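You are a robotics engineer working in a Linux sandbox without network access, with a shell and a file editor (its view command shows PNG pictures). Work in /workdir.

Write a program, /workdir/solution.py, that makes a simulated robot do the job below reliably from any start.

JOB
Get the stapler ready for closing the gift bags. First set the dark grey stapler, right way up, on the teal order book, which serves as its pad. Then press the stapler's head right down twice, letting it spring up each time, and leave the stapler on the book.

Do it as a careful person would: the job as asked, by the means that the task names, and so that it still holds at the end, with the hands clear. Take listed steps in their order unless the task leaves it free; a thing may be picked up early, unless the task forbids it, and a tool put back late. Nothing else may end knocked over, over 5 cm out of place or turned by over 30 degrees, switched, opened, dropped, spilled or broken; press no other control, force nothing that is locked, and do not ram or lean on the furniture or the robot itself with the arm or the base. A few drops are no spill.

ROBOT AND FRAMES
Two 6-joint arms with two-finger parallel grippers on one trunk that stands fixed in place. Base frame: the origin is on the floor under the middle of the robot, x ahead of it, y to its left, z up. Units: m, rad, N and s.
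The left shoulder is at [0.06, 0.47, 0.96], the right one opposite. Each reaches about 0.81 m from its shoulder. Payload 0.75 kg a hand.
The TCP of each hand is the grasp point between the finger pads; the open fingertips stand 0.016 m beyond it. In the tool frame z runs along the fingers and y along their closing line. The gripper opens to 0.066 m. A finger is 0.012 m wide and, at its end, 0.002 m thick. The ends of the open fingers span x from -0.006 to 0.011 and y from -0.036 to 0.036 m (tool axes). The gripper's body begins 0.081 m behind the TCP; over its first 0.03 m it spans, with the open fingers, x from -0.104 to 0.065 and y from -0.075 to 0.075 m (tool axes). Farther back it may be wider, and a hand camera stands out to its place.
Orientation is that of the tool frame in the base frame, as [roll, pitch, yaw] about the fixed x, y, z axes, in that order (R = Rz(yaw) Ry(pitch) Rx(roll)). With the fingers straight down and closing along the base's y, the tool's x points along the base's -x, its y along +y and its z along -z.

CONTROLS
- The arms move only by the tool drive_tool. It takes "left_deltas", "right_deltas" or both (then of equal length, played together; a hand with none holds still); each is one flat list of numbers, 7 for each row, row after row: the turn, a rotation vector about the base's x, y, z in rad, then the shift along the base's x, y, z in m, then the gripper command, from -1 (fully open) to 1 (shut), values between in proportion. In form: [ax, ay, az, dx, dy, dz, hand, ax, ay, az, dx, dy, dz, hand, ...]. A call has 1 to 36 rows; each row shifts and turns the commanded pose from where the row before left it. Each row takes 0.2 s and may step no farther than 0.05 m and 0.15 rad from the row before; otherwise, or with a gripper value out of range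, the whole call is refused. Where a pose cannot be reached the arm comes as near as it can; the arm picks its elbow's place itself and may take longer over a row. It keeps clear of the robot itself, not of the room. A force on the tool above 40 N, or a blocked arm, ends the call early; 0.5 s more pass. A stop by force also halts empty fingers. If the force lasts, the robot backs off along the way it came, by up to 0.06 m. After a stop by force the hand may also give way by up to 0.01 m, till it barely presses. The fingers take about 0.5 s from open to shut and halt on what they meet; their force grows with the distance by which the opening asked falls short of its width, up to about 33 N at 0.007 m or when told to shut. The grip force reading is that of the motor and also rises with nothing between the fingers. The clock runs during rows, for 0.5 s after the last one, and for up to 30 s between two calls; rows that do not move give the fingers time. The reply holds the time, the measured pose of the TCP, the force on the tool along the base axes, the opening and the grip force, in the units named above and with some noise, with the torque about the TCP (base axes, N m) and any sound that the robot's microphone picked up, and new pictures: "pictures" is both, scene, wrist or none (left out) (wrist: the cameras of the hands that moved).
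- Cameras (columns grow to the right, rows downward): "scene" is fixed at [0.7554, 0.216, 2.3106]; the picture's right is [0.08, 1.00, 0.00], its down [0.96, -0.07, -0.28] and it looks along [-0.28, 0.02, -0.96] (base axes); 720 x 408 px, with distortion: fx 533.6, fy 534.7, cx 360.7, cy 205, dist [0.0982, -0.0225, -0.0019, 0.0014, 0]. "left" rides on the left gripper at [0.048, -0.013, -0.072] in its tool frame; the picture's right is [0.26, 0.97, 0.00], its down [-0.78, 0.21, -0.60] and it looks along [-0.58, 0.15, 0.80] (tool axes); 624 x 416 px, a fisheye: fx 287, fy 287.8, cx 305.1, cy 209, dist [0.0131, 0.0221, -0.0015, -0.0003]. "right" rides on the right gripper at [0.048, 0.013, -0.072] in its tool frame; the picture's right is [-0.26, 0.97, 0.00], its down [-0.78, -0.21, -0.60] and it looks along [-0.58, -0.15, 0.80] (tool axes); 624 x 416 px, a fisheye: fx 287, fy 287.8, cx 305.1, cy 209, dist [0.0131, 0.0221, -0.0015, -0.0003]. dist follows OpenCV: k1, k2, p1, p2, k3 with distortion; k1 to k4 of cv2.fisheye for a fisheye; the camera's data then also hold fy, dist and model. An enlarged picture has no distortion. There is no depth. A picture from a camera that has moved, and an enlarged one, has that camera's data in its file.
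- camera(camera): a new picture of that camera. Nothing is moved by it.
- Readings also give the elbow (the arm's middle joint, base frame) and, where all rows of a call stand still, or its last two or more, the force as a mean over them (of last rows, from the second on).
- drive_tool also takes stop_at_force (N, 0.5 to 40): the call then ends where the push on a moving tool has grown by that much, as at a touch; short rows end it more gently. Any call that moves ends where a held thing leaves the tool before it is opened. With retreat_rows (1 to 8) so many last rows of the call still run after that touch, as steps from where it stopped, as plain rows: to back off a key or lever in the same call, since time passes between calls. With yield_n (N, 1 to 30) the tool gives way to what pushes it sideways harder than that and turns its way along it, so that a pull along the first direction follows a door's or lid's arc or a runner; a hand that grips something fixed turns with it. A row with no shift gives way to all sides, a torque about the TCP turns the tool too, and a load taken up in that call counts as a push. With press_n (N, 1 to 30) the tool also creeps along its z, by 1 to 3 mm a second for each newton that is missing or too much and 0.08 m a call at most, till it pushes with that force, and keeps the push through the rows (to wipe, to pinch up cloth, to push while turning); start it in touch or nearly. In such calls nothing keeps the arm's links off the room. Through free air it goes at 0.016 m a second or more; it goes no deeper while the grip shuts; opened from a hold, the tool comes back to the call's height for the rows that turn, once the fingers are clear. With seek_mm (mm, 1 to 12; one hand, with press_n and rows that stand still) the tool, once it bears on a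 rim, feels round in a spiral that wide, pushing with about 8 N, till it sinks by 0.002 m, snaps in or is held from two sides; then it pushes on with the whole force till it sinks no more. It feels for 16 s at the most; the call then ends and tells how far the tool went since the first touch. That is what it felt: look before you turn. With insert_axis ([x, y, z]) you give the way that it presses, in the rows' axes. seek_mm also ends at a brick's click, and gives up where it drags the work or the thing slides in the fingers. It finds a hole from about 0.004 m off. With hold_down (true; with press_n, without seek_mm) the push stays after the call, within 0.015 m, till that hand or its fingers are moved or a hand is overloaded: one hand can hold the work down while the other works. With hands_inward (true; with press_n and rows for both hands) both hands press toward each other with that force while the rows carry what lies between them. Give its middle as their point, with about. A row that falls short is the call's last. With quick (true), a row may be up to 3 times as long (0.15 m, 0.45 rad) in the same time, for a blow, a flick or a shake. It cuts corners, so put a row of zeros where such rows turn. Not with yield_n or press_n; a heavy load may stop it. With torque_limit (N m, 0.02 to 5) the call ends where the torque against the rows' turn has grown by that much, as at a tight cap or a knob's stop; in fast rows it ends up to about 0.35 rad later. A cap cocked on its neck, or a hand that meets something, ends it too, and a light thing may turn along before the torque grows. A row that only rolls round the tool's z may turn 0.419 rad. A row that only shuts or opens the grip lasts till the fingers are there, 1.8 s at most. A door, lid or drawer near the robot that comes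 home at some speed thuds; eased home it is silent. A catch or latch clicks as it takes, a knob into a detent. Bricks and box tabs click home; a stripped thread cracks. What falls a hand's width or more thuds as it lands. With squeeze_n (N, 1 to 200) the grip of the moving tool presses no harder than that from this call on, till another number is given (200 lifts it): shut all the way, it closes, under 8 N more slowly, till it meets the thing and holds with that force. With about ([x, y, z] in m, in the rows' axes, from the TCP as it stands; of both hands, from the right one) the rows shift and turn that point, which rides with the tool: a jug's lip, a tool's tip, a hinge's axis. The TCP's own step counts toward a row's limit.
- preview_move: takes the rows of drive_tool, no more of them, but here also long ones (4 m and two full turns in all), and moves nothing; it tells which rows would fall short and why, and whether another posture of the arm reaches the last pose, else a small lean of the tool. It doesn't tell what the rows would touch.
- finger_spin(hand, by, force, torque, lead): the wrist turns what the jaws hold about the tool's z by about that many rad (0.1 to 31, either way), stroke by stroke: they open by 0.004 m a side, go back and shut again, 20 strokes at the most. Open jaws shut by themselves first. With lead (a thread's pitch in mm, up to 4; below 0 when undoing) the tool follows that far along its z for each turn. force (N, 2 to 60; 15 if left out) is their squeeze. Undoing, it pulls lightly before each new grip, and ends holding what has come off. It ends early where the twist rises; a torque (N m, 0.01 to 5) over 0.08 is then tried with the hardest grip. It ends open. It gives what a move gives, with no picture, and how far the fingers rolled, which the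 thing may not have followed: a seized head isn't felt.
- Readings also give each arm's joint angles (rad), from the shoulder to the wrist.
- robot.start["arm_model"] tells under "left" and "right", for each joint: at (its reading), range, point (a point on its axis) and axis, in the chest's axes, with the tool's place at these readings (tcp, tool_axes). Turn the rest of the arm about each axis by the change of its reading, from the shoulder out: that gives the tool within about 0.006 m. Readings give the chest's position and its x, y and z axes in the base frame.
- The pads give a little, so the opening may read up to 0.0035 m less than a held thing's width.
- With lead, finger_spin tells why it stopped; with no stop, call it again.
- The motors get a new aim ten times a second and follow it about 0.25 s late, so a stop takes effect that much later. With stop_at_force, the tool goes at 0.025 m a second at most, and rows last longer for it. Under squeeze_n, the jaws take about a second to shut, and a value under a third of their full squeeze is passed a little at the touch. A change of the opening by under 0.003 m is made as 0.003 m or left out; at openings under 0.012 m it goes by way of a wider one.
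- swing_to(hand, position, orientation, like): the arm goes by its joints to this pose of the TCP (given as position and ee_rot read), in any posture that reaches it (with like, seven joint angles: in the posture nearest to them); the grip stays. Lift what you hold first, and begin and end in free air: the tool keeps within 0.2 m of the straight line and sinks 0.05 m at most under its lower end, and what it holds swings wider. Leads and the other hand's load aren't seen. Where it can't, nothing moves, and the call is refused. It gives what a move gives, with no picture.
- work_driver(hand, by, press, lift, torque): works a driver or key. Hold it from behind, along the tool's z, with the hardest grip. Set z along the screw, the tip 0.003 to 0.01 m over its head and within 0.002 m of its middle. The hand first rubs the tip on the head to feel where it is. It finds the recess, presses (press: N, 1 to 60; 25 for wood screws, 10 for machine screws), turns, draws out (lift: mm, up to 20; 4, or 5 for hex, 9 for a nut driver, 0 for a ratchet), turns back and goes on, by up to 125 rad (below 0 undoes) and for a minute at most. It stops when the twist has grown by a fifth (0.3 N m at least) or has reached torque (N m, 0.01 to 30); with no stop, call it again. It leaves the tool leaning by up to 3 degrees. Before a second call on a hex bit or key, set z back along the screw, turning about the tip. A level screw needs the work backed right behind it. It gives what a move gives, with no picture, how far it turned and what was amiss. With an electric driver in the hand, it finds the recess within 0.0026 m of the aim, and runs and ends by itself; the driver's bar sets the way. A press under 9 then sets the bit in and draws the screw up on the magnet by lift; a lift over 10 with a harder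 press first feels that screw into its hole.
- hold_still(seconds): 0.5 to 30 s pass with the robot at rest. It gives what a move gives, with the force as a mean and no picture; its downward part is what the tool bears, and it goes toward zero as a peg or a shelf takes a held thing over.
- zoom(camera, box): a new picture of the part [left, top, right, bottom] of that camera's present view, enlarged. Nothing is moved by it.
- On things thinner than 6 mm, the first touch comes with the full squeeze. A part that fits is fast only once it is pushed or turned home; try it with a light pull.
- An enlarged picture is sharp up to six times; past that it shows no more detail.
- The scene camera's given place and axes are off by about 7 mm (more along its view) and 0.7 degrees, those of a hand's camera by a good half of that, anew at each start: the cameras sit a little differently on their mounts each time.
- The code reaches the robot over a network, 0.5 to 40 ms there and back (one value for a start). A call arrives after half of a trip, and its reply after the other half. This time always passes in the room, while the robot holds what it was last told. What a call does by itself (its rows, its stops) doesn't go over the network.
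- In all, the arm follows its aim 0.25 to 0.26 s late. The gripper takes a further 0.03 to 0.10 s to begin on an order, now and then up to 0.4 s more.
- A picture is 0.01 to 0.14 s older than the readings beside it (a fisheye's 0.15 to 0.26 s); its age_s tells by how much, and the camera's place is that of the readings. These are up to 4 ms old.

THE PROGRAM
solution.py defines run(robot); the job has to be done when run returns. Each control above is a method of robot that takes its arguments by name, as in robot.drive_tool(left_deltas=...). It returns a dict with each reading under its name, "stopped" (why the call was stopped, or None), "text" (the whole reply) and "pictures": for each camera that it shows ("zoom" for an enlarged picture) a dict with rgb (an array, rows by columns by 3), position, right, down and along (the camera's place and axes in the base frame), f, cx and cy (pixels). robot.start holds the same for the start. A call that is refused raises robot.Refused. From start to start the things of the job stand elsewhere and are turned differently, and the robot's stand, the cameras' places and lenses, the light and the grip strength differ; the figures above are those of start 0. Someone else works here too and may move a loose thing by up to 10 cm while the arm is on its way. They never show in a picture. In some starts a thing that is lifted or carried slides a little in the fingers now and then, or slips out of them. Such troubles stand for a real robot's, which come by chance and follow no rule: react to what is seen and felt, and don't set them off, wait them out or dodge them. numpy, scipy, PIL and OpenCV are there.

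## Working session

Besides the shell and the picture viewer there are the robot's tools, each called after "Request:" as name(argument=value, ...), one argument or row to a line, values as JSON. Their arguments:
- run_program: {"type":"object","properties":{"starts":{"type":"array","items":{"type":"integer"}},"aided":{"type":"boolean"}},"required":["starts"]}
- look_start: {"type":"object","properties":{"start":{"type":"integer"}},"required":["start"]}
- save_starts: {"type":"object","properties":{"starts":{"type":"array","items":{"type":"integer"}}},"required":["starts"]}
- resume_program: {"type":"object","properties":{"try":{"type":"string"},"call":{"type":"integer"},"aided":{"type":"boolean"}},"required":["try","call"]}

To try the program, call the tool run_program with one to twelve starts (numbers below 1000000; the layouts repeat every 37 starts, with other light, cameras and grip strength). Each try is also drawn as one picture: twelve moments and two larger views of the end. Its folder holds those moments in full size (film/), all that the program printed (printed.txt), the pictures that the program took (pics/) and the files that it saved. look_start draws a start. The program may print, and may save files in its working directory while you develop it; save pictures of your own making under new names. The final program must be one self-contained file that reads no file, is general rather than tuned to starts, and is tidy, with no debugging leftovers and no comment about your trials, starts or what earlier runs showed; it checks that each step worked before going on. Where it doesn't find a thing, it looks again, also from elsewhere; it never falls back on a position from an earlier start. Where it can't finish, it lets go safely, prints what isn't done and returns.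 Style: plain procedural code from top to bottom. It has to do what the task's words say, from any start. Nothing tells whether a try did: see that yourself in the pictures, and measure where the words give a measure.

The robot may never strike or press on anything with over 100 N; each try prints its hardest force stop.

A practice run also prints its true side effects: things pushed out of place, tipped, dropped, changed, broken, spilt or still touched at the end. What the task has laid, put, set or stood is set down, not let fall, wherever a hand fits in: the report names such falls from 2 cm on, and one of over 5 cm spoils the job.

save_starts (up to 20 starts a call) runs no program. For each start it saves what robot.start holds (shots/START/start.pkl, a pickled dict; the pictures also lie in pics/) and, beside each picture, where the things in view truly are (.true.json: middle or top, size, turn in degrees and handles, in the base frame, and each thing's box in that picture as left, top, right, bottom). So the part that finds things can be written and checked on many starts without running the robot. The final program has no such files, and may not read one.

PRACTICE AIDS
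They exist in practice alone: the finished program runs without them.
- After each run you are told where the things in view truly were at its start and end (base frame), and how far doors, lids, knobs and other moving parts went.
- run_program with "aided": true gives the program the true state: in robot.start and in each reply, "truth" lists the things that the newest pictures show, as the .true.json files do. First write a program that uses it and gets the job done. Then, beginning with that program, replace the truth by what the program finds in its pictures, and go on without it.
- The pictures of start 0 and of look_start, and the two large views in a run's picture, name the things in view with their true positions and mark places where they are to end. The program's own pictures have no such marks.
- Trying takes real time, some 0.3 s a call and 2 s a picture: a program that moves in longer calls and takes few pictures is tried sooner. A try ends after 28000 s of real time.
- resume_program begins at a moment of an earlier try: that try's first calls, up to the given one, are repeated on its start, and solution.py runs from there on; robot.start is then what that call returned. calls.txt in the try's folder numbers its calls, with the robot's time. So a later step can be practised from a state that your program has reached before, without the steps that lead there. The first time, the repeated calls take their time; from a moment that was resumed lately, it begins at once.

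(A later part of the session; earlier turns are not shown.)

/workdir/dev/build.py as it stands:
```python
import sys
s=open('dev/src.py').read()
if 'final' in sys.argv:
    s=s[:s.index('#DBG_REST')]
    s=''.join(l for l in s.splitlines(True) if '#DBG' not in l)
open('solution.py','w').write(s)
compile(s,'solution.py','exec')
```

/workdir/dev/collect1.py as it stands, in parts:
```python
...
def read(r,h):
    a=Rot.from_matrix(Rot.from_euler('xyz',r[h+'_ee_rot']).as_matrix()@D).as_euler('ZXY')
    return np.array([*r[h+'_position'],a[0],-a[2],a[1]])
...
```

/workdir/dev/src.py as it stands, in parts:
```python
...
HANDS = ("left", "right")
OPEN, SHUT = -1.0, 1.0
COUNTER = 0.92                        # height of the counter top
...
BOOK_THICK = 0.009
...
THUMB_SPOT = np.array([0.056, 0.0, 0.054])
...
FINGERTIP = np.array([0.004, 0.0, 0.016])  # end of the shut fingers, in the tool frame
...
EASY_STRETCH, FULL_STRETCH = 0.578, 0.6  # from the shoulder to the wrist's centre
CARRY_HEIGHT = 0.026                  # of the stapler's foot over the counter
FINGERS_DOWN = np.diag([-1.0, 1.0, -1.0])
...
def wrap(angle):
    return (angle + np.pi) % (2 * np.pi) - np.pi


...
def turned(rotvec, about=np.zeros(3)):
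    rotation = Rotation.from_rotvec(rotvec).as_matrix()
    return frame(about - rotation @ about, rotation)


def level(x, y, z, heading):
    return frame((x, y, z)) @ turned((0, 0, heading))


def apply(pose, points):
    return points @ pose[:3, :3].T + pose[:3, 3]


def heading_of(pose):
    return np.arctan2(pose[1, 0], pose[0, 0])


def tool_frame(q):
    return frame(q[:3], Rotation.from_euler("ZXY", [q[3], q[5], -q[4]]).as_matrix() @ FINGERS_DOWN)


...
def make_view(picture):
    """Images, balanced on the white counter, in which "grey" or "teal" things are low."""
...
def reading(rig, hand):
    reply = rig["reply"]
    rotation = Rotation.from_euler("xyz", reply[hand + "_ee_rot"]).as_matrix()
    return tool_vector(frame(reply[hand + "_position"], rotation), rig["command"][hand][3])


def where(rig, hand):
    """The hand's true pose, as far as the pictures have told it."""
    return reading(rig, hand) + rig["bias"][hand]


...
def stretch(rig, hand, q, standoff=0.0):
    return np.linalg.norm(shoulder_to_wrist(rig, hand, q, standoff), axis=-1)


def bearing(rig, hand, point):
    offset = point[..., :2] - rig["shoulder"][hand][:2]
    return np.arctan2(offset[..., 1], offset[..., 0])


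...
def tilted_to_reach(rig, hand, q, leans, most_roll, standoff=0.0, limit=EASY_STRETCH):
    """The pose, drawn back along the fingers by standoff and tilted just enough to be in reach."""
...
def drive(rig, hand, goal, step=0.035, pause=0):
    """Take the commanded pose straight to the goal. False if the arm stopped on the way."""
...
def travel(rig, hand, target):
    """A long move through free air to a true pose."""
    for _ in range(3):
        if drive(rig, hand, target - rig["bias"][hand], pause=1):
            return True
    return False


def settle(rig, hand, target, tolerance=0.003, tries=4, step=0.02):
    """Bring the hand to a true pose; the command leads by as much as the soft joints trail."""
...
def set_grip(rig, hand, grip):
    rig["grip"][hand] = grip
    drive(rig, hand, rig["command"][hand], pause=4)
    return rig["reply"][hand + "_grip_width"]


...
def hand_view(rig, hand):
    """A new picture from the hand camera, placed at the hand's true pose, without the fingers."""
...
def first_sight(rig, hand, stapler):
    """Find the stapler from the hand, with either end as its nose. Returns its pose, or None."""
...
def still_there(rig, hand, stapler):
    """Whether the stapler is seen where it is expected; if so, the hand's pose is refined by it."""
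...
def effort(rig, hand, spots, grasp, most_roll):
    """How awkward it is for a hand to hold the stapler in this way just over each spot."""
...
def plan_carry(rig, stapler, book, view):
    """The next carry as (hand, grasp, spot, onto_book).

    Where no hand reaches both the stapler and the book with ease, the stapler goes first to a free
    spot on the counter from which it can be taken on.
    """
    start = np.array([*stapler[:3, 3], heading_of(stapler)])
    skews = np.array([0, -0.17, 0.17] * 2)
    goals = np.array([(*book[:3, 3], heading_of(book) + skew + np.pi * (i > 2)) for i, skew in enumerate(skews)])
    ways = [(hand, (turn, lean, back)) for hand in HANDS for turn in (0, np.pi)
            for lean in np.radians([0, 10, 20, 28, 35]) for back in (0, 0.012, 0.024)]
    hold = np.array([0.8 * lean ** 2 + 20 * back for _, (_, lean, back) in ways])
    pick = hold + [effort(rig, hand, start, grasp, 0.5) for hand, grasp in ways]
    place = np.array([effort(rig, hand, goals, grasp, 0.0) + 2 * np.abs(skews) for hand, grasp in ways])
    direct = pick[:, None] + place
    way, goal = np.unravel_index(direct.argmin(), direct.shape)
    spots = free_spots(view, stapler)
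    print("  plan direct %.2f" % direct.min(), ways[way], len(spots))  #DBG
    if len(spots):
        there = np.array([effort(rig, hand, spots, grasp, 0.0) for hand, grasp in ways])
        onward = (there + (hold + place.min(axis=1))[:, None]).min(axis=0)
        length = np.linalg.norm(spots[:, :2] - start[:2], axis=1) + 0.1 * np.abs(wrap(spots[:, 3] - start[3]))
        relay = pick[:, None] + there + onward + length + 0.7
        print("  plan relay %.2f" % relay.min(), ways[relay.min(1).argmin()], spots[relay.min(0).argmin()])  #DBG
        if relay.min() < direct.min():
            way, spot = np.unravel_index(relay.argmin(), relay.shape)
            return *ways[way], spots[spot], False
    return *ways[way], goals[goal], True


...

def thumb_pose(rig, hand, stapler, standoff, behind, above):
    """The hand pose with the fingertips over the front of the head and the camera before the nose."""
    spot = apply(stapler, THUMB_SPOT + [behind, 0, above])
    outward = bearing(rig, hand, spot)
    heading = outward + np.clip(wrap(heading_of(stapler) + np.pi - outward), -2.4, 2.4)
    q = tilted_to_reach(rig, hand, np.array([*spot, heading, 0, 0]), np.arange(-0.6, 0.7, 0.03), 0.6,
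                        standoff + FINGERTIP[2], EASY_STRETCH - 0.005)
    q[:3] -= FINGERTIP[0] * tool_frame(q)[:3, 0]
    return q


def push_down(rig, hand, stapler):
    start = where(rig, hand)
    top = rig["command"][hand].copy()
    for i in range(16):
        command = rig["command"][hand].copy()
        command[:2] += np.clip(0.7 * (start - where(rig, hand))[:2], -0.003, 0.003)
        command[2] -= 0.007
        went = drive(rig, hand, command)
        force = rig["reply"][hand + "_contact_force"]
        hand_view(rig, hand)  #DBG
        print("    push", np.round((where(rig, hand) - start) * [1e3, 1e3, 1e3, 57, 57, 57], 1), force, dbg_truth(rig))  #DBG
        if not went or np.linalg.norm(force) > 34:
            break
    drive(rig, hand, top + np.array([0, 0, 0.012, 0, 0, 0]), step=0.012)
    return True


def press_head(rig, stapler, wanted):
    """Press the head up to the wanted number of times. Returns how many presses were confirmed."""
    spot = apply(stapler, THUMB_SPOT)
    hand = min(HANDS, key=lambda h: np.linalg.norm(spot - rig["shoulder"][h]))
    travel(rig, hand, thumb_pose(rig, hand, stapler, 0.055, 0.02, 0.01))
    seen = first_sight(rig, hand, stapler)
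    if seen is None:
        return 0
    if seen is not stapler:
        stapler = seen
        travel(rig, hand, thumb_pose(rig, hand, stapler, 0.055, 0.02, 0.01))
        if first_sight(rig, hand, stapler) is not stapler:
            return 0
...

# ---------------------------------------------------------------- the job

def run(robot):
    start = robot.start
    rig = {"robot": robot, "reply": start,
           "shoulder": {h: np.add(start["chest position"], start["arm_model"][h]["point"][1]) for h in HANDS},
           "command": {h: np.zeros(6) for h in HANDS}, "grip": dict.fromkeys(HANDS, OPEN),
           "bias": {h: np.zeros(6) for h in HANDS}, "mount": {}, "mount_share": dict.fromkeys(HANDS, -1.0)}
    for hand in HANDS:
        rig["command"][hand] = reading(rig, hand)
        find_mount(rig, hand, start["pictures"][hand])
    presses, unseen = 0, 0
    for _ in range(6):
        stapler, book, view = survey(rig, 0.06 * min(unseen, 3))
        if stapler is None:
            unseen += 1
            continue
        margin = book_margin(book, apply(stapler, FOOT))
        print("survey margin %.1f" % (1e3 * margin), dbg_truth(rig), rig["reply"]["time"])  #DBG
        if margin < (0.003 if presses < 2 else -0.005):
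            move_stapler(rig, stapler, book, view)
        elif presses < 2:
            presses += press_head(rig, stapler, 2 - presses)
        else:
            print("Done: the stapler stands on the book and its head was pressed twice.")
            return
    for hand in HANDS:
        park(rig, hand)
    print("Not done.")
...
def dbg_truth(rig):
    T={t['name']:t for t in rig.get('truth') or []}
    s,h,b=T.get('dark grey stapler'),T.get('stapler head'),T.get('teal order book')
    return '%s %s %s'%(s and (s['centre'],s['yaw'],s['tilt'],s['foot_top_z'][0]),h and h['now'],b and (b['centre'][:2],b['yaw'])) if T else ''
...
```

View /workdir/dev/v.png

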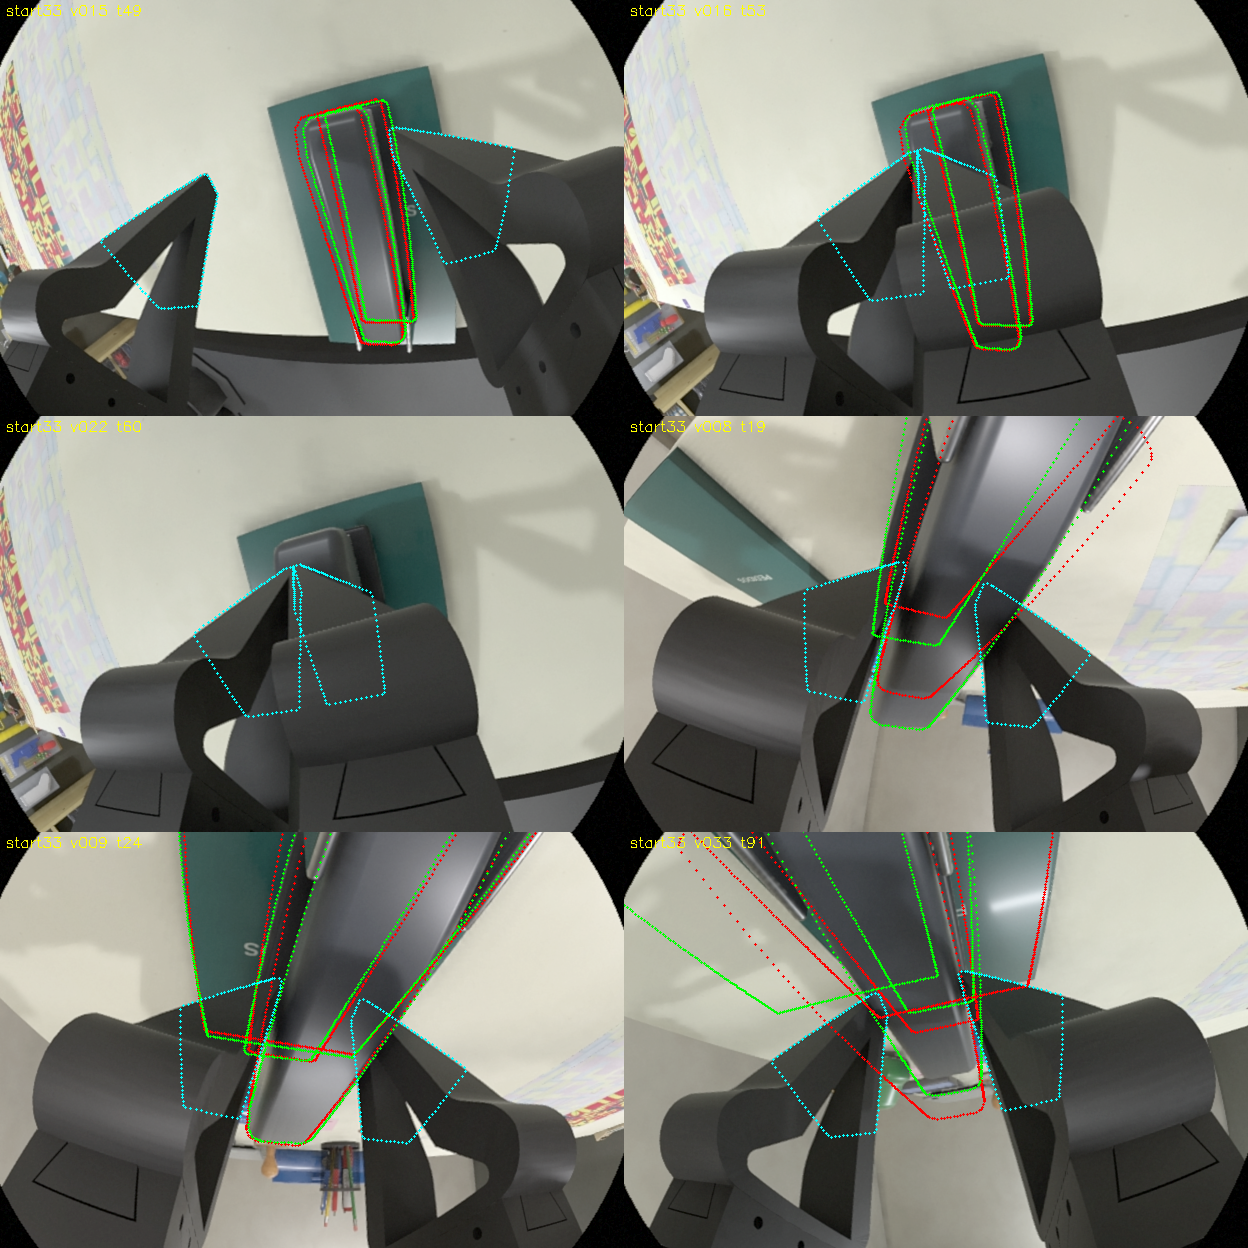

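```bash
cd /workdir; ls shots/0 shots/0/pics; cat > dev/t3.py <<'E'
import sys,pickle,json,glob,numpy as np,builtins
sys.path.insert(0,'dev')
import src
src.print=lambda *a:None
from src import *
print=builtins.print
for s in range(37):
    st=pickle.load(open(f'shots/{s}/start.pkl','rb'))
    T=json.load(open(glob.glob(f'shots/{s}/pics/*scene.true.json')[0]))
    T=T if isinstance(T,list) else T.get('things',T)
    T={t['name']:t for t in T}
    a,b=T['dark grey stapler'],T['teal order book']
    S=level(*a['centre'][:2],COUNTER,np.radians(a['yaw']-90)); B=level(*b['centre'][:2],COUNTER+BOOK_THICK,np.radians(b['yaw']-90))
    rig={"shoulder": {h: np.add(st["chest position"], st["arm_model"][h]["point"][1]) for h in HANDS}}
    view=make_view(st['pictures']['scene'])
    hand,g,spot,onto=plan_carry(rig,S,B,view)
    d=[min(np.linalg.norm((apply(B@turned((0,0,e)),THUMB_SPOT)-rig['shoulder'][h])[:2]) for h in HANDS) for e in (0,np.pi)]
    dd=min(np.linalg.norm((apply(level(*spot),THUMB_SPOT)-rig['shoulder'][h])[:2]) for h in HANDS)
    print(s,'S',np.round(S[:2,3],2),round(np.degrees(heading_of(S))),'B',np.round(B[:2,3],2),round(np.degrees(heading_of(B))),'d %.2f %.2f'%tuple(d),'|',hand,'%d %d %d'%(np.degrees(g[0]),np.degrees(g[1]),g[2]*1000),'direct' if onto else 'RELAY',round(np.degrees(wrap(spot[3]))),'%.2f'%dd)
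E
python3 dev/t3.py
```

```text
shots/0:
pics
start.pkl

shots/0/pics:
000_left.json
000_left.png
000_left.true.json
000_right.json
000_right.png
000_right.true.json
000_scene.json
000_scene.png
000_scene.true.json
0 S [0.5  0.12] -122 B [ 0.41 -0.12] -157 d 0.44 0.55 | left 0 10 0 RELAY -90 0.55
1 S [0.45 0.09] 26 B [ 0.5 -0.1] -22 d 0.60 0.55 | right 0 35 24 direct -22 0.60
2 S [0.48 0.07] 113 B [ 0.44 -0.12] 168 d 0.49 0.55 | left 180 20 0 RELAY 75 0.49
3 S [0.38 0.17] -9 B [ 0.37 -0.04] -19 d 0.55 0.52 | left 0 35 0 direct -19 0.55
4 S [0.33 0.18] 90 B [0.38 0.  ] 0 d 0.59 0.53 | left 180 28 0 direct -180 0.53
5 S [0.63 0.23] 4 B [ 0.49 -0.06] 74 d 0.64 0.55 | left 0 35 0 RELAY 30 0.53
6 S [0.54 0.07] 51 B [ 0.49 -0.14] -87 d 0.52 0.58 | right 0 35 24 direct 93 0.58
7 S [0.4  0.03] -42 B [ 0.48 -0.16] -99 d 0.49 0.57 | left 0 20 0 RELAY -75 0.52
8 S [0.44 0.22] 99 B [0.46 0.04] -5 d 0.63 0.54 | left 180 28 0 direct 175 0.54
9 S [0.48 0.16] -29 B [ 0.51 -0.06] -170 d 0.56 0.66 | left 0 10 0 RELAY -90 0.57
10 S [0.51 0.19] -20 B [ 0.48 -0.06] -116 d 0.53 0.64 | left 0 10 0 RELAY -75 0.54
11 S [0.47 0.15] -62 B [ 0.47 -0.04] -114 d 0.54 0.64 | left 0 10 0 RELAY -90 0.55
12 S [0.62 0.21] 4 B [ 0.4  -0.03] -106 d 0.51 0.57 | left 0 35 0 direct -106 0.51
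13 S [0.42 0.11] -138 B [ 0.4  -0.05] 13 d 0.58 0.49 | left 0 0 0 RELAY -135 0.51
14 S [0.48 0.09] 18 B [ 0.41 -0.14] 119 d 0.50 0.47 | left 0 28 0 RELAY 30 0.53
15 S [0.53 0.1 ] 54 B [ 0.43 -0.09] -158 d 0.49 0.59 | left 180 10 0 RELAY 75 0.49
16 S [0.48 0.11] -164 B [ 0.41 -0.13] 90 d 0.53 0.45 | left 180 20 0 RELAY 75 0.48
17 S [0.58 0.15] 94 B [ 0.44 -0.02] 121 d 0.57 0.57 | left 180 35 0 direct 121 0.57
18 S [0.39 0.16] 58 B [ 0.38 -0.12] 92 d 0.51 0.43 | left 180 0 0 RELAY 60 0.47
19 S [0.55 0.13] 78 B [ 0.38 -0.01] -142 d 0.51 0.58 | left 180 28 0 RELAY 75 0.42
20 S [0.37 0.2 ] 125 B [ 0.45 -0.03] 19 d 0.63 0.53 | left 180 10 0 RELAY 45 0.51
21 S [0.57 0.02] 115 B [ 0.42 -0.19] -111 d 0.41 0.50 | left 180 35 24 RELAY 90 0.54
22 S [0.57 0.12] 138 B [ 0.42 -0.04] -7 d 0.59 0.53 | left 180 35 0 direct 163 0.54
23 S [ 0.45 -0.01] -5 B [ 0.35 -0.13] -157 d 0.40 0.50 | right 0 35 0 direct 23 0.50
24 S [0.48 0.11] 5 B [ 0.45 -0.05] 51 d 0.63 0.52 | left 0 20 0 RELAY -90 0.54
25 S [0.45 0.1 ] -167 B [ 0.46 -0.07] -147 d 0.51 0.62 | left 180 20 0 RELAY 90 0.48
26 S [0.43 0.14] 127 B [ 0.5  -0.06] -125 d 0.55 0.66 | left 180 20 0 RELAY 90 0.52
27 S [ 0.49 -0.04] 109 B [ 0.42 -0.2 ] -2 d 0.49 0.41 | right 0 35 0 direct -2 0.49
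28 S [0.52 0.09] 128 B [ 0.36 -0.18] -95 d 0.37 0.45 | left 180 28 0 RELAY 90 0.49
29 S [0.56 0.16] 60 B [ 0.44 -0.1 ] 143 d 0.53 0.54 | left 180 0 0 RELAY 60 0.49
30 S [0.51 0.08] 173 B [ 0.42 -0.16] 45 d 0.53 0.42 | left 180 28 0 RELAY 90 0.53
31 S [0.43 0.12] -130 B [ 0.52 -0.08] -119 d 0.55 0.65 | right 180 35 24 direct -119 0.55
32 S [ 0.54 -0.04] -54 B [ 0.39 -0.27] -29 d 0.42 0.36 | right 180 10 0 direct 151 0.36
33 S [0.39 0.16] -35 B [ 0.4  -0.01] 175 d 0.55 0.61 | left 0 35 0 direct -5 0.61
34 S [0.35 0.16] -149 B [0.38 0.  ] -20 d 0.59 0.52 | left 0 20 0 direct -20 0.59
35 S [0.34 0.14] -71 B [ 0.42 -0.08] -69 d 0.50 0.55 | left 0 35 0 direct -69 0.50
36 S [0.39 0.18] -157 B [ 0.45 -0.12] 93 d 0.56 0.49 | left 180 10 0 RELAY 90 0.49
```

```bash
cd /workdir; python3 - <<'E'
s=open('dev/src.py').read()
a=s.index('def thumb_pose('); b=s.index('# ---------------------------------------------------------------- the job')
s=s[:a]+'''def thumb_pose(rig, hand, stapler, standoff, behind, above):
    """The hand pose with the fingertips over the front of the head and the camera before the nose."""
    spot = apply(stapler, THUMB_SPOT + [behind, 0, above])
    outward = bearing(rig, hand, spot)
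    heading = outward + np.clip(wrap(heading_of(stapler) + np.pi - outward), -2.4, 2.4)
    q = tilted_to_reach(rig, hand, np.array([*spot, heading, 0, 0]), np.arange(-0.66, 0.67, 0.03), 0.66,
                        standoff + FINGERTIP[2], PRESS_STRETCH)
    q[:3] -= FINGERTIP[0] * tool_frame(q)[:3, 0]
    return q


def push_down(rig, hand, stapler):
    """Push in steps until the head yields no more, then lift clear. True if it went right down."""
    top, start = rig["command"][hand].copy(), where(rig, hand)
    heights, sunk, bottomed = [], 0.0, False
    for _ in range(22):
        command = rig["command"][hand].copy()
        drift = where(rig, hand)[:2] - start[:2] - 0.25 * sunk * stapler[:2, 0]
        command[:3] -= [*np.clip(0.7 * drift, -0.003, 0.003), 0.007]
        went = drive(rig, hand, command)
        if rig["reply"]["stopped"]: print("  STOP", rig["reply"]["text"])  #DBG
        hand_view(rig, hand)  #DBG
        print("    push", np.round((where(rig, hand) - start) * [1e3, 1e3, 1e3, 57, 57, 57], 1), "lag %.1f" % (1e3 * (reading(rig, hand)[2] - command[2])), rig["reply"][hand + "_contact_force"], dbg_truth(rig))  #DBG
        if not went:
            break
        if heights or reading(rig, hand)[2] - command[2] > 0.014:
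            heights.append(reading(rig, hand)[2])
            sunk = heights[0] - heights[-1]
        bottomed = sunk > 0.008 and len(heights) > 2 and heights[-3] - heights[-1] < 0.0017
        if bottomed or sunk > 0.024:
            break
    drive(rig, hand, top, step=0.012)
    drive(rig, hand, top + np.array([0, 0, 0.025, 0, 0, 0]), step=0.012)
    return True


def press_head(rig, stapler, wanted):
    """Press the head up to the wanted number of times. Returns how many presses were confirmed."""
    spot = apply(stapler, THUMB_SPOT)
    hand = min(HANDS, key=lambda h: np.linalg.norm(spot - rig["shoulder"][h]))
    travel(rig, hand, thumb_pose(rig, hand, stapler, 0.055, 0.02, 0.01))
    seen = first_sight(rig, hand, stapler)
    if seen is None:
        return 0
    if seen is not stapler:
        stapler = seen
        travel(rig, hand, thumb_pose(rig, hand, stapler, 0.055, 0.02, 0.01))
        if first_sight(rig, hand, stapler) is not stapler:
            return 0
    done = 0
    while done < wanted:
        settle(rig, hand, thumb_pose(rig, hand, stapler, 0.0, 0, 0.03), tolerance=0.004)
        if rig["grip"][hand] != OPEN:
            set_grip(rig, hand, OPEN)
        if not still_there(rig, hand, stapler):
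            break
        set_grip(rig, hand, SHUT)
        settle(rig, hand, thumb_pose(rig, hand, stapler, 0.0, 0, 0.016), tolerance=0.002)
        still_there(rig, hand, stapler)  #DBG
        print("  press pose", hand, np.round(np.degrees(where(rig, hand)[3:])), stretch(rig, hand, reading(rig, hand)))  #DBG
        done += push_down(rig, hand, stapler)
    return done


'''+s[b:]
s=s.replace('CARRY_HEIGHT = 0.026 ','PRESS_STRETCH = 0.55                  # a bent elbow feels force better\nCARRY_HEIGHT = 0.034 ')
s=s.replace('''    place = np.array([effort(rig, hand, goals, grasp, 0.0) + 2 * np.abs(skews) for hand, grasp in ways])
''','''    thumbs = np.array([apply(level(*goal), THUMB_SPOT) for goal in goals])
    far = np.min([np.linalg.norm(thumbs - rig["shoulder"][hand], axis=1) for hand in HANDS], axis=0)
    poor = 2 * np.abs(skews) + 5 * np.maximum(far - 0.56, 0)
    place = np.array([effort(rig, hand, goals, grasp, 0.0) + poor for hand, grasp in ways])
''')
s=s.replace("for _ in range(6):\n        stapler, book, view","for _ in range(9):\n        stapler, book, view")
open('dev/src.py','w').write(s)
E
python3 dev/build.py
```

```text
(no output)
```

Request:
run_program(
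  starts=[33,34,1,6,8,21],
  aided=true,
)

```text
start 33: the program ran to its end; ended at 97 s after 123 calls; force stops 2, the hardest at 40 N; side effects: none; picture: runs/008_start33/film.png
truly, at the start (base frame, m): dark grey stapler middle [0.386, 0.16, 0.937], turned 55.0 degrees; teal order book middle [0.402, -0.009, 0.924], turned -95.0 degrees; stapler head middle [0.389, 0.158, 0.952], turned to -0.0 degrees (shut 0.0, open 8.0); pack of cards middle [0.64, -0.05, 0.929], turned -98.0 degrees; toy car middle [0.63, -0.17, 0.951], turned -70.0 degrees
truly, at the end (base frame, m): dark grey stapler middle [0.405, -0.003, 0.946], turned 85.0 degrees; teal order book middle [0.402, -0.009, 0.924], turned -95.0 degrees; stapler head middle [0.409, -0.004, 0.961], turned to -0.0 degrees (shut 0.0, open 8.0); wrapping paper sheet middle [0.625, 0.562, 0.921], its own corners [[0.375, 0.864, 0.92], [0.396, 0.244, 0.92], [0.875, 0.26, 0.92], [0.855, 0.88, 0.921]], 100% lying open; wrapping paper sheet middle [0.635, 0.594, 0.921], its own corners [[0.383, 0.895, 0.92], [0.407, 0.276, 0.925], [0.886, 0.294, 0.92], [0.863, 0.913, 0.921]], 100% lying open
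truly, parts that move: stapler head turns from 0 (shut) to 8 (open) degrees: -0 at the start, -0 to 8 on the way, -0 at the end; top counter unit drawer slides from 0 (shut) to 455 (open) mm: 0 at the start, 0 to 0 on the way, 0 at the end
Done: the stapler stands on the book and its head was pressed twice.

start 34: the program ran to its end; ended at 120 s after 152 calls; force stops 2, the hardest at 40 N; side effects: none; picture: runs/008_start34/film.png
truly, at the start (base frame, m): dark grey stapler middle [0.352, 0.162, 0.937], turned -59.0 degrees; teal order book middle [0.384, 0.004, 0.924], turned 70.0 degrees; stapler head middle [0.349, 0.16, 0.952], turned to -0.0 degrees (shut 0.0, open 8.0); toy car middle [0.58, -0.12, 0.951], turned -70.0 degrees; pack of cards middle [0.59, 0.0, 0.929], turned -98.0 degrees
truly, at the end (base frame, m): dark grey stapler middle [0.385, 0.004, 0.946], turned -111.0 degrees; teal order book middle [0.384, 0.003, 0.924], turned 70.0 degrees; stapler head middle [0.381, 0.005, 0.961], turned to -0.0 degrees (shut 0.0, open 8.0); wrapping paper sheet middle [0.575, 0.612, 0.921], its own corners [[0.325, 0.914, 0.92], [0.346, 0.294, 0.92], [0.825, 0.31, 0.92], [0.805, 0.93, 0.921]], 100% lying open; wrapping paper sheet middle [0.585, 0.644, 0.921], its own corners [[0.333, 0.945, 0.92], [0.357, 0.326, 0.925], [0.836, 0.344, 0.92], [0.813, 0.963, 0.921]], 100% lying open; wrapping paper sheet middle [0.556, 0.713, 0.92], its own corners [[0.354, 0.999, 0.92], [0.283, 0.494, 0.923], [0.758, 0.427, 0.92], [0.829, 0.932, 0.92]], 100% lying open; folded wrapping sheet middle [0.573, 0.76, 0.923], its own corners [[0.332, 0.788, 0.922], [0.33, 0.843, 0.921], [0.81, 0.857, 0.922], [0.812, 0.801, 0.922]], 47%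 lying open; wrapping paper sheet middle [0.609, 0.708, 0.92], its own corners [[0.422, 1.046, 0.923], [0.322, 0.449, 0.92], [0.796, 0.37, 0.92], [0.895, 0.967, 0.92]], 100% lying open
truly, parts that move: stapler head turns from 0 (shut) to 8 (open) degrees: -0 at the start, -0 to 8 on the way, -0 at the end
Done: the stapler stands on the book and its head was pressed twice.

start 1: the program ran to its end; ended at 111 s after 136 calls; force stops 2, the hardest at 40 N; side effects: none; picture: runs/008_start1/film.png
truly, at the start (base frame, m): dark grey stapler middle [0.447, 0.094, 0.937], turned 116.0 degrees; teal order book middle [0.497, -0.095, 0.924], turned 68.0 degrees; stapler head middle [0.451, 0.096, 0.952], turned to -0.0 degrees (shut 0.0, open 8.0)
truly, at the end (base frame, m): dark grey stapler middle [0.501, -0.089, 0.946], turned 67.0 degrees; teal order book middle [0.497, -0.095, 0.924], turned 68.0 degrees; stapler head middle [0.505, -0.091, 0.961], turned to -0.0 degrees (shut 0.0, open 8.0)
truly, parts that move: stapler head turns from 0 (shut) to 8 (open) degrees: -0 at the start, -0 to 8 on the way, -0 at the end; top counter unit drawer slides from 0 (shut) to 455 (open) mm: 0 at the start, 0 to 0 on the way, 0 at the end
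The stapler was not where it had been seen; looking again.
Done: the stapler stands on the book and its head was pressed twice.

start 6: the program ran to its end; ended at 150 s after 181 calls; force stops 3, the hardest at 40 N; side effects: none; picture: runs/008_start6/film.png
truly, at the start (base frame, m): dark grey stapler middle [0.539, 0.069, 0.937], turned 141.0 degrees; teal order book middle [0.49, -0.135, 0.924], turned 3.0 degrees; stapler head middle [0.541, 0.072, 0.952], turned to -0.0 degrees (shut 0.0, open 8.0); pack of cards middle [0.64, -0.15, 0.929], turned -98.0 degrees; toy car middle [0.63, -0.27, 0.951], turned -70.0 degrees
truly, at the end (base frame, m): dark grey stapler middle [0.486, -0.171, 0.946], turned -180.0 degrees; teal order book middle [0.489, -0.176, 0.924], turned -1.0 degrees; stapler head middle [0.485, -0.167, 0.961], turned to -0.0 degrees (shut 0.0, open 8.0); wrapping paper sheet middle [0.606, 0.563, 0.92], its own corners [[0.404, 0.849, 0.92], [0.333, 0.344, 0.923], [0.808, 0.277, 0.92], [0.879, 0.782, 0.92]], 100% lying open; wrapping paper sheet middle [0.625, 0.462, 0.921], its own corners [[0.375, 0.764, 0.92], [0.396, 0.144, 0.92], [0.875, 0.16, 0.92], [0.855, 0.78, 0.921]], 100% lying open; folded wrapping sheet middle [0.623, 0.61, 0.923], its own corners [[0.382, 0.638, 0.922], [0.38, 0.693, 0.921], [0.86, 0.707, 0.922], [0.862, 0.651, 0.922]], 47% lying open; wrapping paper sheet middle [0.635, 0.494, 0.921], its own corners [[0.383, 0.795, 0.92], [0.407, 0.176, 0.925], [0.886, 0.194, 0.92], [0.863, 0.813, 0.921]], 100% lying open; wrapping paper sheet middle [0.659, 0.558, 0.92], its own corners [[0.472, 0.896, 0.923], [0.372, 0.299, 0.92], [0.846, 0.22, 0.92], [0.945, 0.817, 0.92]], 100% lying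 open
truly, parts that move: stapler head turns from 0 (shut) to 8 (open) degrees: -0 at the start, -0 to 8 on the way, -0 at the end; top counter unit drawer slides from 0 (shut) to 455 (open) mm: 0 at the start, 0 to 0 on the way, 0 at the end
The stapler was not where it had been seen; looking again.
Done: the stapler stands on the book and its head was pressed twice.

start 8: the program ran to its end; ended at 88 s after 117 calls; force stops 2, the hardest at 40 N; side effects: none; picture: runs/008_start8/film.png
truly, at the start (base frame, m): dark grey stapler middle [0.438, 0.215, 0.937], turned -171.0 degrees; teal order book middle [0.458, 0.043, 0.924], turned 85.0 degrees; stapler head middle [0.437, 0.219, 0.952], turned to -0.0 degrees (shut 0.0, open 8.0)
truly, at the end (base frame, m): dark grey stapler middle [0.463, 0.048, 0.946], turned -95.0 degrees; teal order book middle [0.458, 0.043, 0.924], turned 85.0 degrees; stapler head middle [0.459, 0.048, 0.961], turned to -0.0 degrees (shut 0.0, open 8.0); wrapping paper sheet middle [0.625, 0.612, 0.921], its own corners [[0.375, 0.914, 0.92], [0.396, 0.294, 0.92], [0.875, 0.31, 0.92], [0.855, 0.93, 0.921]], 100% lying open; wrapping paper sheet middle [0.635, 0.644, 0.921], its own corners [[0.383, 0.945, 0.92], [0.407, 0.326, 0.925], [0.886, 0.344, 0.92], [0.863, 0.963, 0.921]], 100% lying open
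truly, parts that move: stapler head turns from 0 (shut) to 8 (open) degrees: -0 at the start, -0 to 8 on the way, -0 at the end
Done: the stapler stands on the book and its head was pressed twice.

start 21: the program ran to its end; ended at 100 s after 123 calls; force stops 2, the hardest at 40 N; side effects: none; picture: runs/008_start21/film.png
truly, at the start (base frame, m): dark grey stapler middle [0.566, 0.024, 0.937], turned -155.0 degrees; teal order book middle [0.419, -0.192, 0.924], turned -21.0 degrees; stapler head middle [0.564, 0.028, 0.952], turned to -0.0 degrees (shut 0.0, open 8.0); folded wrapping sheet middle [0.623, 0.61, 0.923], its own corners [[0.382, 0.638, 0.922], [0.38, 0.693, 0.921], [0.86, 0.707, 0.922], [0.862, 0.651, 0.922]], 47% lying open; wrapping paper sheet middle [0.606, 0.563, 0.92], its own corners [[0.404, 0.849, 0.92], [0.333, 0.344, 0.923], [0.808, 0.277, 0.92], [0.879, 0.782, 0.92]], 100% lying open; toy car middle [0.63, -0.27, 0.951], turned -70.0 degrees; pack of cards middle [0.64, -0.15, 0.929], turned -98.0 degrees; wrapping paper sheet middle [0.659, 0.558, 0.92], its own corners [[0.472, 0.896, 0.923], [0.372, 0.299, 0.92], [0.846, 0.22, 0.92], [0.945, 0.817, 0.92]], 100% lying open; wrapping paper sheet middle [0.635, 0.494, 0.921], its own corners [[0.383, 0.795, 0.92], [0.407, 0.176, 0.925], [0.886, 0.194, 0.92], [0.863, 0.813, 0.921]], 100% lying open; wrapping paper sheet middle [0.625, 0.462, 0.921], its own corners [[0.375, 0.764, 0.92], [0.396, 0.144, 0.92], [0.875, 0.16, 0.92], [0.855, 0.78, 0.921]], 100% lying open
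truly, at the end (base frame, m): dark grey stapler middle [0.428, -0.182, 0.946], turned 158.0 degrees; teal order book middle [0.419, -0.192, 0.924], turned -21.0 degrees; stapler head middle [0.43, -0.178, 0.961], turned to -0.0 degrees (shut 0.0, open 8.0); wrapping paper sheet middle [0.606, 0.563, 0.92], its own corners [[0.404, 0.849, 0.92], [0.333, 0.344, 0.923], [0.808, 0.277, 0.92], [0.879, 0.782, 0.92]], 100% lying open; wrapping paper sheet middle [0.625, 0.462, 0.921], its own corners [[0.375, 0.764, 0.92], [0.396, 0.144, 0.92], [0.875, 0.16, 0.92], [0.855, 0.78, 0.921]], 100% lying open; folded wrapping sheet middle [0.623, 0.61, 0.923], its own corners [[0.382, 0.638, 0.922], [0.38, 0.693, 0.921], [0.86, 0.707, 0.922], [0.862, 0.651, 0.922]], 47% lying open; wrapping paper sheet middle [0.635, 0.494, 0.921], its own corners [[0.383, 0.795, 0.92], [0.407, 0.176, 0.925], [0.886, 0.194, 0.92], [0.863, 0.813, 0.921]], 100% lying open; wrapping paper sheet middle [0.659, 0.558, 0.92], its own corners [[0.472, 0.896, 0.923], [0.372, 0.299, 0.92], [0.846, 0.22, 0.92], [0.945, 0.817, 0.92]], 100% lying open
truly, parts that move: stapler head turns from 0 (shut) to 8 (open) degrees: -0 at the start, -0 to 7.8 on the way, -0 at the end
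The stapler was not where it had been seen; looking again.
Done: the stapler stands on the book and its head was pressed twice.
```

```bash
cd /workdir; cat > dev/pl.py <<'E'
import sys,re
for r in sys.argv[1:]:
    print('==',r)
    for l in open(r+'/log.txt'):
        if l.startswith('    push'):
            m=re.match(r'\s+push \[(.*?)\] lag (\S+) (\[.*?\]) (.*)',l)
            d=m.group(1).split(); t=re.match(r'\(\[(.*?)\], (\S+), .*?\) (\S+)',m.group(4))
            print('  ',' '.join(d[:3]),'L',m.group(2),m.group(3),t and t.group(3))
        elif 'press pose' in l or l.startswith('  !!'): print(l.rstrip()[:330])
E
python3 dev/pl.py runs/008_start33 runs/008_start21 runs/008_start1
```

```text
== runs/008_start33
  press pose right [175. -22. -25.] 0.5466729334143592
   0.9 1.6 -1.9 L 8.1 [1.3, 2.1, 6.2] -0.0
   0.2 0.7 -9.9 L 7.1 [3.4, 4.6, 6.3] -0.0
   1.3 1.1 -13.4 L 10.6 [9.4, 11.3, 12.9] 0.7
   1.7 1.1 -14.7 L 16.3 [9.0, 10.9, 14.9] 1.4
   1.9 0.5 -15.8 L 22.2 [10.4, 12.4, 16.5] 1.8
   2.2 0.2 -17.3 L 27.7 [11.0, 12.7, 18.7] 2.4
   2.4 -0.1 -18.7 L 33.3 [11.6, 11.1, 19.7] 3.0
   2.8 -0.4 -20.5 L 38.5 [11.7, 10.6, 24.7] 3.9
   3.5 -0.4 -23.8 L 42.2 [11.4, 9.6, 27.5] 5.4
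   4. -0.1 -26.1 L 46.9 [10.1, 9.6, 28.4] 6.5
   4.4 -0.2 -27.8 L 52.2 [12.1, 9.9, 30.6] 7.4
   4.8 0.1 -29.4 L 57.6 [10.2, 7.5, 35.6] 8.0
  !! 64.2 ['stops so far: 1, the hardest at 40 N', 'stopped in row 1 (right hand): the force on the tool passed its limit at 40 N (the readings are from after the stop); the commanded pose is now the measured one'] stopped in row 1 (right hand): the force on the tool passed its limit at 40 N (the readings are from after the stop
   3.5 3.6 -13.2 L 80.8 [-3.7, -3.4, 5.2] 0.0
  !! 65.8 ['stops so far: 1, the hardest at 40 N'] None
  !! 66.9 ['stops so far: 1, the hardest at 40 N'] None
  !! 67.6 ['stops so far: 1, the hardest at 40 N'] None
  !! 68.3 ['stops so far: 1, the hardest at 40 N'] None
  !! 69.1 ['stops so far: 1, the hardest at 40 N'] None
  !! 69.8 ['stops so far: 1, the hardest at 40 N'] None
  !! 72.1 ['stops so far: 1, the hardest at 40 N'] None
  !! 74.5 ['stops so far: 1, the hardest at 40 N'] None
  !! 75.3 ['stops so far: 1, the hardest at 40 N'] None
  !! 76.0 ['stops so far: 1, the hardest at 40 N'] None
  !! 76.7 ['stops so far: 1, the hardest at 40 N'] None
  press pose right [175. -24. -24.] 0.5475544401632785
  !! 77.5 ['stops so far: 1, the hardest at 40 N'] None
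   0.5 0.8 -2.7 L -4.8 [0.4, 3.0, 5.6] -0.0
  !! 78.3 ['stops so far: 1, the hardest at 40 N'] None
   0. -0.2 -12.9 L -8.0 [3.4, 5.1, 6.9] -0.0
  !! 79.0 ['stops so far: 1, the hardest at 40 N'] None
   1.8 1.2 -14. L -2.1 [6.0, 8.4, 11.8] 0.3
  !! 79.8 ['stops so far: 1, the hardest at 40 N'] None
   2.4 1.1 -16.3 L 2.6 [9.5, 11.6, 15.0] 1.3
  !! 80.6 ['stops so far: 1, the hardest at 40 N'] None
   2.5 0.3 -16.9 L 9.0 [12.1, 13.9, 16.8] 1.8
  !! 81.3 ['stops so far: 1, the hardest at 40 N'] None
   2.6 -0.1 -18.7 L 14.2 [12.7, 12.3, 19.1] 2.3
  !! 82.1 ['stops so far: 1, the hardest at 40 N'] None
   3. -0.4 -20.2 L 19.7 [12.6, 12.4, 21.7] 3.0
  !! 82.9 ['stops so far: 1, the hardest at 40 N'] None
   3.3 -0.7 -22.2 L 24.7 [13.8, 13.1, 23.9] 4.0
  !! 83.7 ['stops so far: 1, the hardest at 40 N'] None
   3.3 -1.2 -24. L 29.9 [16.2, 14.5, 26.0] 4.8
  !! 84.4 ['stops so far: 1, the hardest at 40 N'] None
   3.9 -1.1 -27. L 33.9 [15.3, 10.9, 30.4] 6.3
  !! 85.2 ['stops so far: 1, the hardest at 40 N'] None
   4.2 -1.1 -29. L 38.9 [12.7, 6.8, 32.1] 7.2
  !! 86.0 ['stops so far: 1, the hardest at 40 N'] None
   4.7 -0.8 -30.8 L 44.1 [13.1, 7.2, 35.6] 8.0
  !! 87.0 ['stops so far: 2, the hardest at 40 N', 'stopped in row 1 (right hand): the force on the tool passed its limit at 40 N (the readings are from after the stop); the commanded pose is now the measured one'] stopped in row 1 (right hand): the force on the tool passed its limit at 40 N (the readings are from after the stop
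   3.2 3.8 -14.5 L 67.4 [-3.9, -2.1, 3.8] -0.0
  !! 88.7 ['stops so far: 2, the hardest at 40 N'] None
  !! 89.8 ['stops so far: 2, the hardest at 40 N'] None
  !! 97.0 ['stops so far: 2, the hardest at 40 N'] None
== runs/008_start21
  press pose right [-96.  -7.   3.] 0.5480294079858343
   1. -0.3 -3.9 L 3.4 [2.6, 3.0, 6.4] -0.0
   0.6 -0.7 -12.3 L 2.0 [8.6, 5.8, 12.0] 0.1
   1.1 -0.1 -14.8 L 6.5 [11.8, 8.4, 15.9] 1.2
   1.2 0. -16.3 L 12.0 [10.7, 7.1, 19.1] 2.1
   1.2 0.4 -18. L 17.3 [11.4, 6.4, 21.0] 2.9
   1.1 0.7 -20. L 22.3 [10.5, 7.3, 24.8] 3.8
   1.4 1. -22.6 L 26.7 [11.7, 7.0, 27.8] 5.1
   1.6 1.2 -25.2 L 31.1 [13.6, 8.1, 31.4] 6.3
   1.9 1.8 -28.2 L 35.1 [12.5, 7.7, 33.3] 7.8
  !! 76.3 ['stops so far: 1, the hardest at 40 N', 'stopped in row 1 (right hand): the force on the tool passed its limit at 40 N (the readings are from after the stop); the commanded pose is now the measured one'] stopped in row 1 (right hand): the force on the tool passed its limit at 40 N (the readings are from after the stop
   2.2 2.6 -14.7 L 55.6 [-8.9, -6.5, 4.9] 1.2
  !! 77.7 ['stops so far: 1, the hardest at 40 N'] None
  !! 78.8 ['stops so far: 1, the hardest at 40 N'] None
  !! 79.5 ['stops so far: 1, the hardest at 40 N'] None
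  !! 80.2 ['stops so far: 1, the hardest at 40 N'] None
  !! 82.1 ['stops so far: 1, the hardest at 40 N'] None
  !! 84.1 ['stops so far: 1, the hardest at 40 N'] None
  !! 85.0 ['stops so far: 1, the hardest at 40 N'] None
  !! 85.7 ['stops so far: 1, the hardest at 40 N'] None
  press pose right [-95.  -9.   2.] 0.5475259582071871
  !! 86.5 ['stops so far: 1, the hardest at 40 N'] None
   0.4 0.1 -3.9 L -6.6 [3.4, 2.5, 5.5] -0.0
  !! 87.3 ['stops so far: 1, the hardest at 40 N'] None
   0.6 -0.2 -11.9 L -7.6 [4.5, 3.2, 6.5] -0.0
  !! 88.1 ['stops so far: 1, the hardest at 40 N'] None
   0.9 0.5 -15.8 L -4.5 [11.9, 7.5, 15.3] 1.0
  !! 88.8 ['stops so far: 1, the hardest at 40 N'] None
   1.2 0.8 -17.4 L 0.9 [11.9, 7.6, 18.0] 1.8
  !! 89.6 ['stops so far: 1, the hardest at 40 N'] None
   1. 0.7 -18.6 L 6.7 [12.2, 8.4, 19.9] 2.5
  !! 90.3 ['stops so far: 1, the hardest at 40 N'] None
   1.2 1. -20.4 L 11.9 [11.0, 7.5, 23.0] 3.4
  !! 91.1 ['stops so far: 1, the hardest at 40 N'] None
   1.4 1.5 -22.6 L 16.7 [12.3, 7.9, 26.4] 4.6
  !! 91.8 ['stops so far: 1, the hardest at 40 N'] None
   1.4 1.7 -25.1 L 21.2 [14.9, 9.2, 29.5] 5.7
  !! 92.6 ['stops so far: 1, the hardest at 40 N'] None
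   1.6 1.7 -27.5 L 25.8 [16.5, 10.8, 33.9] 7.0
  !! 93.6 ['stops so far: 2, the hardest at 40 N', 'stopped in row 1 (right hand): the force on the tool passed its limit at 40 N (the readings are from after the stop); the commanded pose is now the measured one'] stopped in row 1 (right hand): the force on the tool passed its limit at 40 N (the readings are from after the stop
   2.3 2.1 -15.4 L 44.9 [-10.5, -6.9, 4.6] 1.0
  !! 94.9 ['stops so far: 2, the hardest at 40 N'] None
  !! 96.0 ['stops so far: 2, the hardest at 40 N'] None
  !! 100.1 ['stops so far: 2, the hardest at 40 N'] None
== runs/008_start1
  press pose right [156. -19. -30.] 0.547102107581444
   1.2 1.1 0.6 L 2.4 [3.9, 2.9, 5.8] -0.0
   2.3 1.4 -4.5 L 4.3 [10.1, 8.0, 12.2] 0.2
   2.5 1. -6.9 L 8.9 [15.5, 11.7, 13.2] 1.1
   2.5 0.6 -7.8 L 15.0 [17.8, 13.4, 14.6] 1.5
   2.1 0. -9.1 L 20.7 [18.7, 12.7, 17.8] 2.0
   1.8 -0.1 -10.6 L 26.2 [16.5, 11.6, 20.9] 2.8
   1.9 -0.7 -12.3 L 31.5 [17.1, 9.8, 22.2] 3.5
   2.2 -0.9 -15. L 35.8 [16.9, 11.4, 23.7] 4.7
   2.7 -1.1 -17.5 L 40.3 [16.2, 9.5, 27.2] 5.9
   3.1 -1. -19.6 L 45.2 [12.8, 6.9, 28.8] 6.8
   3.7 -1.2 -22.2 L 49.6 [14.8, 7.8, 32.8] 8.0
   4.3 -0.3 -22.4 L 56.4 [10.7, 7.0, 36.6] 8.0
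  !! 78.9 ['stops so far: 1, the hardest at 40 N', 'stopped in row 1 (right hand): the force on the tool passed its limit at 40 N (the readings are from after the stop); the commanded pose is now the measured one'] stopped in row 1 (right hand): the force on the tool passed its limit at 40 N (the readings are from after the stop
   4.3 3.4 -6.7 L 79.1 [-4.4, -4.0, 4.4] 0.3
  !! 80.8 ['stops so far: 1, the hardest at 40 N'] None
  !! 81.9 ['stops so far: 1, the hardest at 40 N'] None
  !! 82.6 ['stops so far: 1, the hardest at 40 N'] None
  !! 83.3 ['stops so far: 1, the hardest at 40 N'] None
  !! 84.2 ['stops so far: 1, the hardest at 40 N'] None
  !! 84.9 ['stops so far: 1, the hardest at 40 N'] None
  !! 86.8 ['stops so far: 1, the hardest at 40 N'] None
  !! 88.8 ['stops so far: 1, the hardest at 40 N'] None
  !! 89.5 ['stops so far: 1, the hardest at 40 N'] None
  !! 90.2 ['stops so far: 1, the hardest at 40 N'] None
  !! 91.0 ['stops so far: 1, the hardest at 40 N'] None
  press pose right [157. -19. -32.] 0.5473689221729632
  !! 91.8 ['stops so far: 1, the hardest at 40 N'] None
   0.6 0.8 -1.5 L -4.6 [2.1, 2.1, 6.4] -0.0
  !! 92.5 ['stops so far: 1, the hardest at 40 N'] None
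   0.8 1. -9.3 L -5.4 [11.4, 9.5, 12.0] 0.2
  !! 93.3 ['stops so far: 1, the hardest at 40 N'] None
   1.5 0.7 -11.7 L -0.8 [12.9, 11.0, 14.3] 1.3
  !! 94.1 ['stops so far: 1, the hardest at 40 N'] None
   1.7 0.1 -12.8 L 5.1 [13.3, 9.9, 15.7] 1.8
  !! 94.8 ['stops so far: 1, the hardest at 40 N'] None
   1.6 -0.2 -13.5 L 11.4 [16.0, 12.3, 18.0] 2.1
  !! 95.6 ['stops so far: 1, the hardest at 40 N'] None
   1.7 -0.4 -15.2 L 16.7 [17.1, 11.2, 20.6] 2.8
  !! 96.4 ['stops so far: 1, the hardest at 40 N'] None
   1.9 -0.7 -16.8 L 22.1 [13.5, 8.8, 22.1] 3.6
  !! 97.1 ['stops so far: 1, the hardest at 40 N'] None
   2.4 -0.8 -19.4 L 26.5 [13.2, 8.6, 24.9] 4.8
  !! 97.9 ['stops so far: 1, the hardest at 40 N'] None
   2.8 -1. -21.4 L 31.5 [15.6, 9.7, 26.3] 5.7
  !! 98.7 ['stops so far: 1, the hardest at 40 N'] None
   3.1 -1. -23.6 L 36.3 [14.1, 7.6, 30.1] 6.7
  !! 99.4 ['stops so far: 1, the hardest at 40 N'] None
   3.7 -0.7 -26.1 L 40.8 [12.5, 6.5, 32.9] 7.9
  !! 100.2 ['stops so far: 1, the hardest at 40 N'] None
   4. -0.5 -26.6 L 47.3 [16.4, 7.9, 35.6] 8.0
  !! 101.2 ['stops so far: 2, the hardest at 40 N', 'stopped in row 1 (right hand): the force on the tool passed its limit at 40 N (the readings are from after the stop); the commanded pose is now the measured one'] stopped in row 1 (right hand): the force on the tool passed its limit at 40 N (the readings are from after the sto
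   3.9 3.2 -10.4 L 70.5 [-6.1, -3.0, 4.2] -0.0
  !! 102.9 ['stops so far: 2, the hardest at 40 N'] None
  !! 104.1 ['stops so far: 2, the hardest at 40 N'] None
  !! 110.6 ['stops so far: 2, the hardest at 40 N'] None
```

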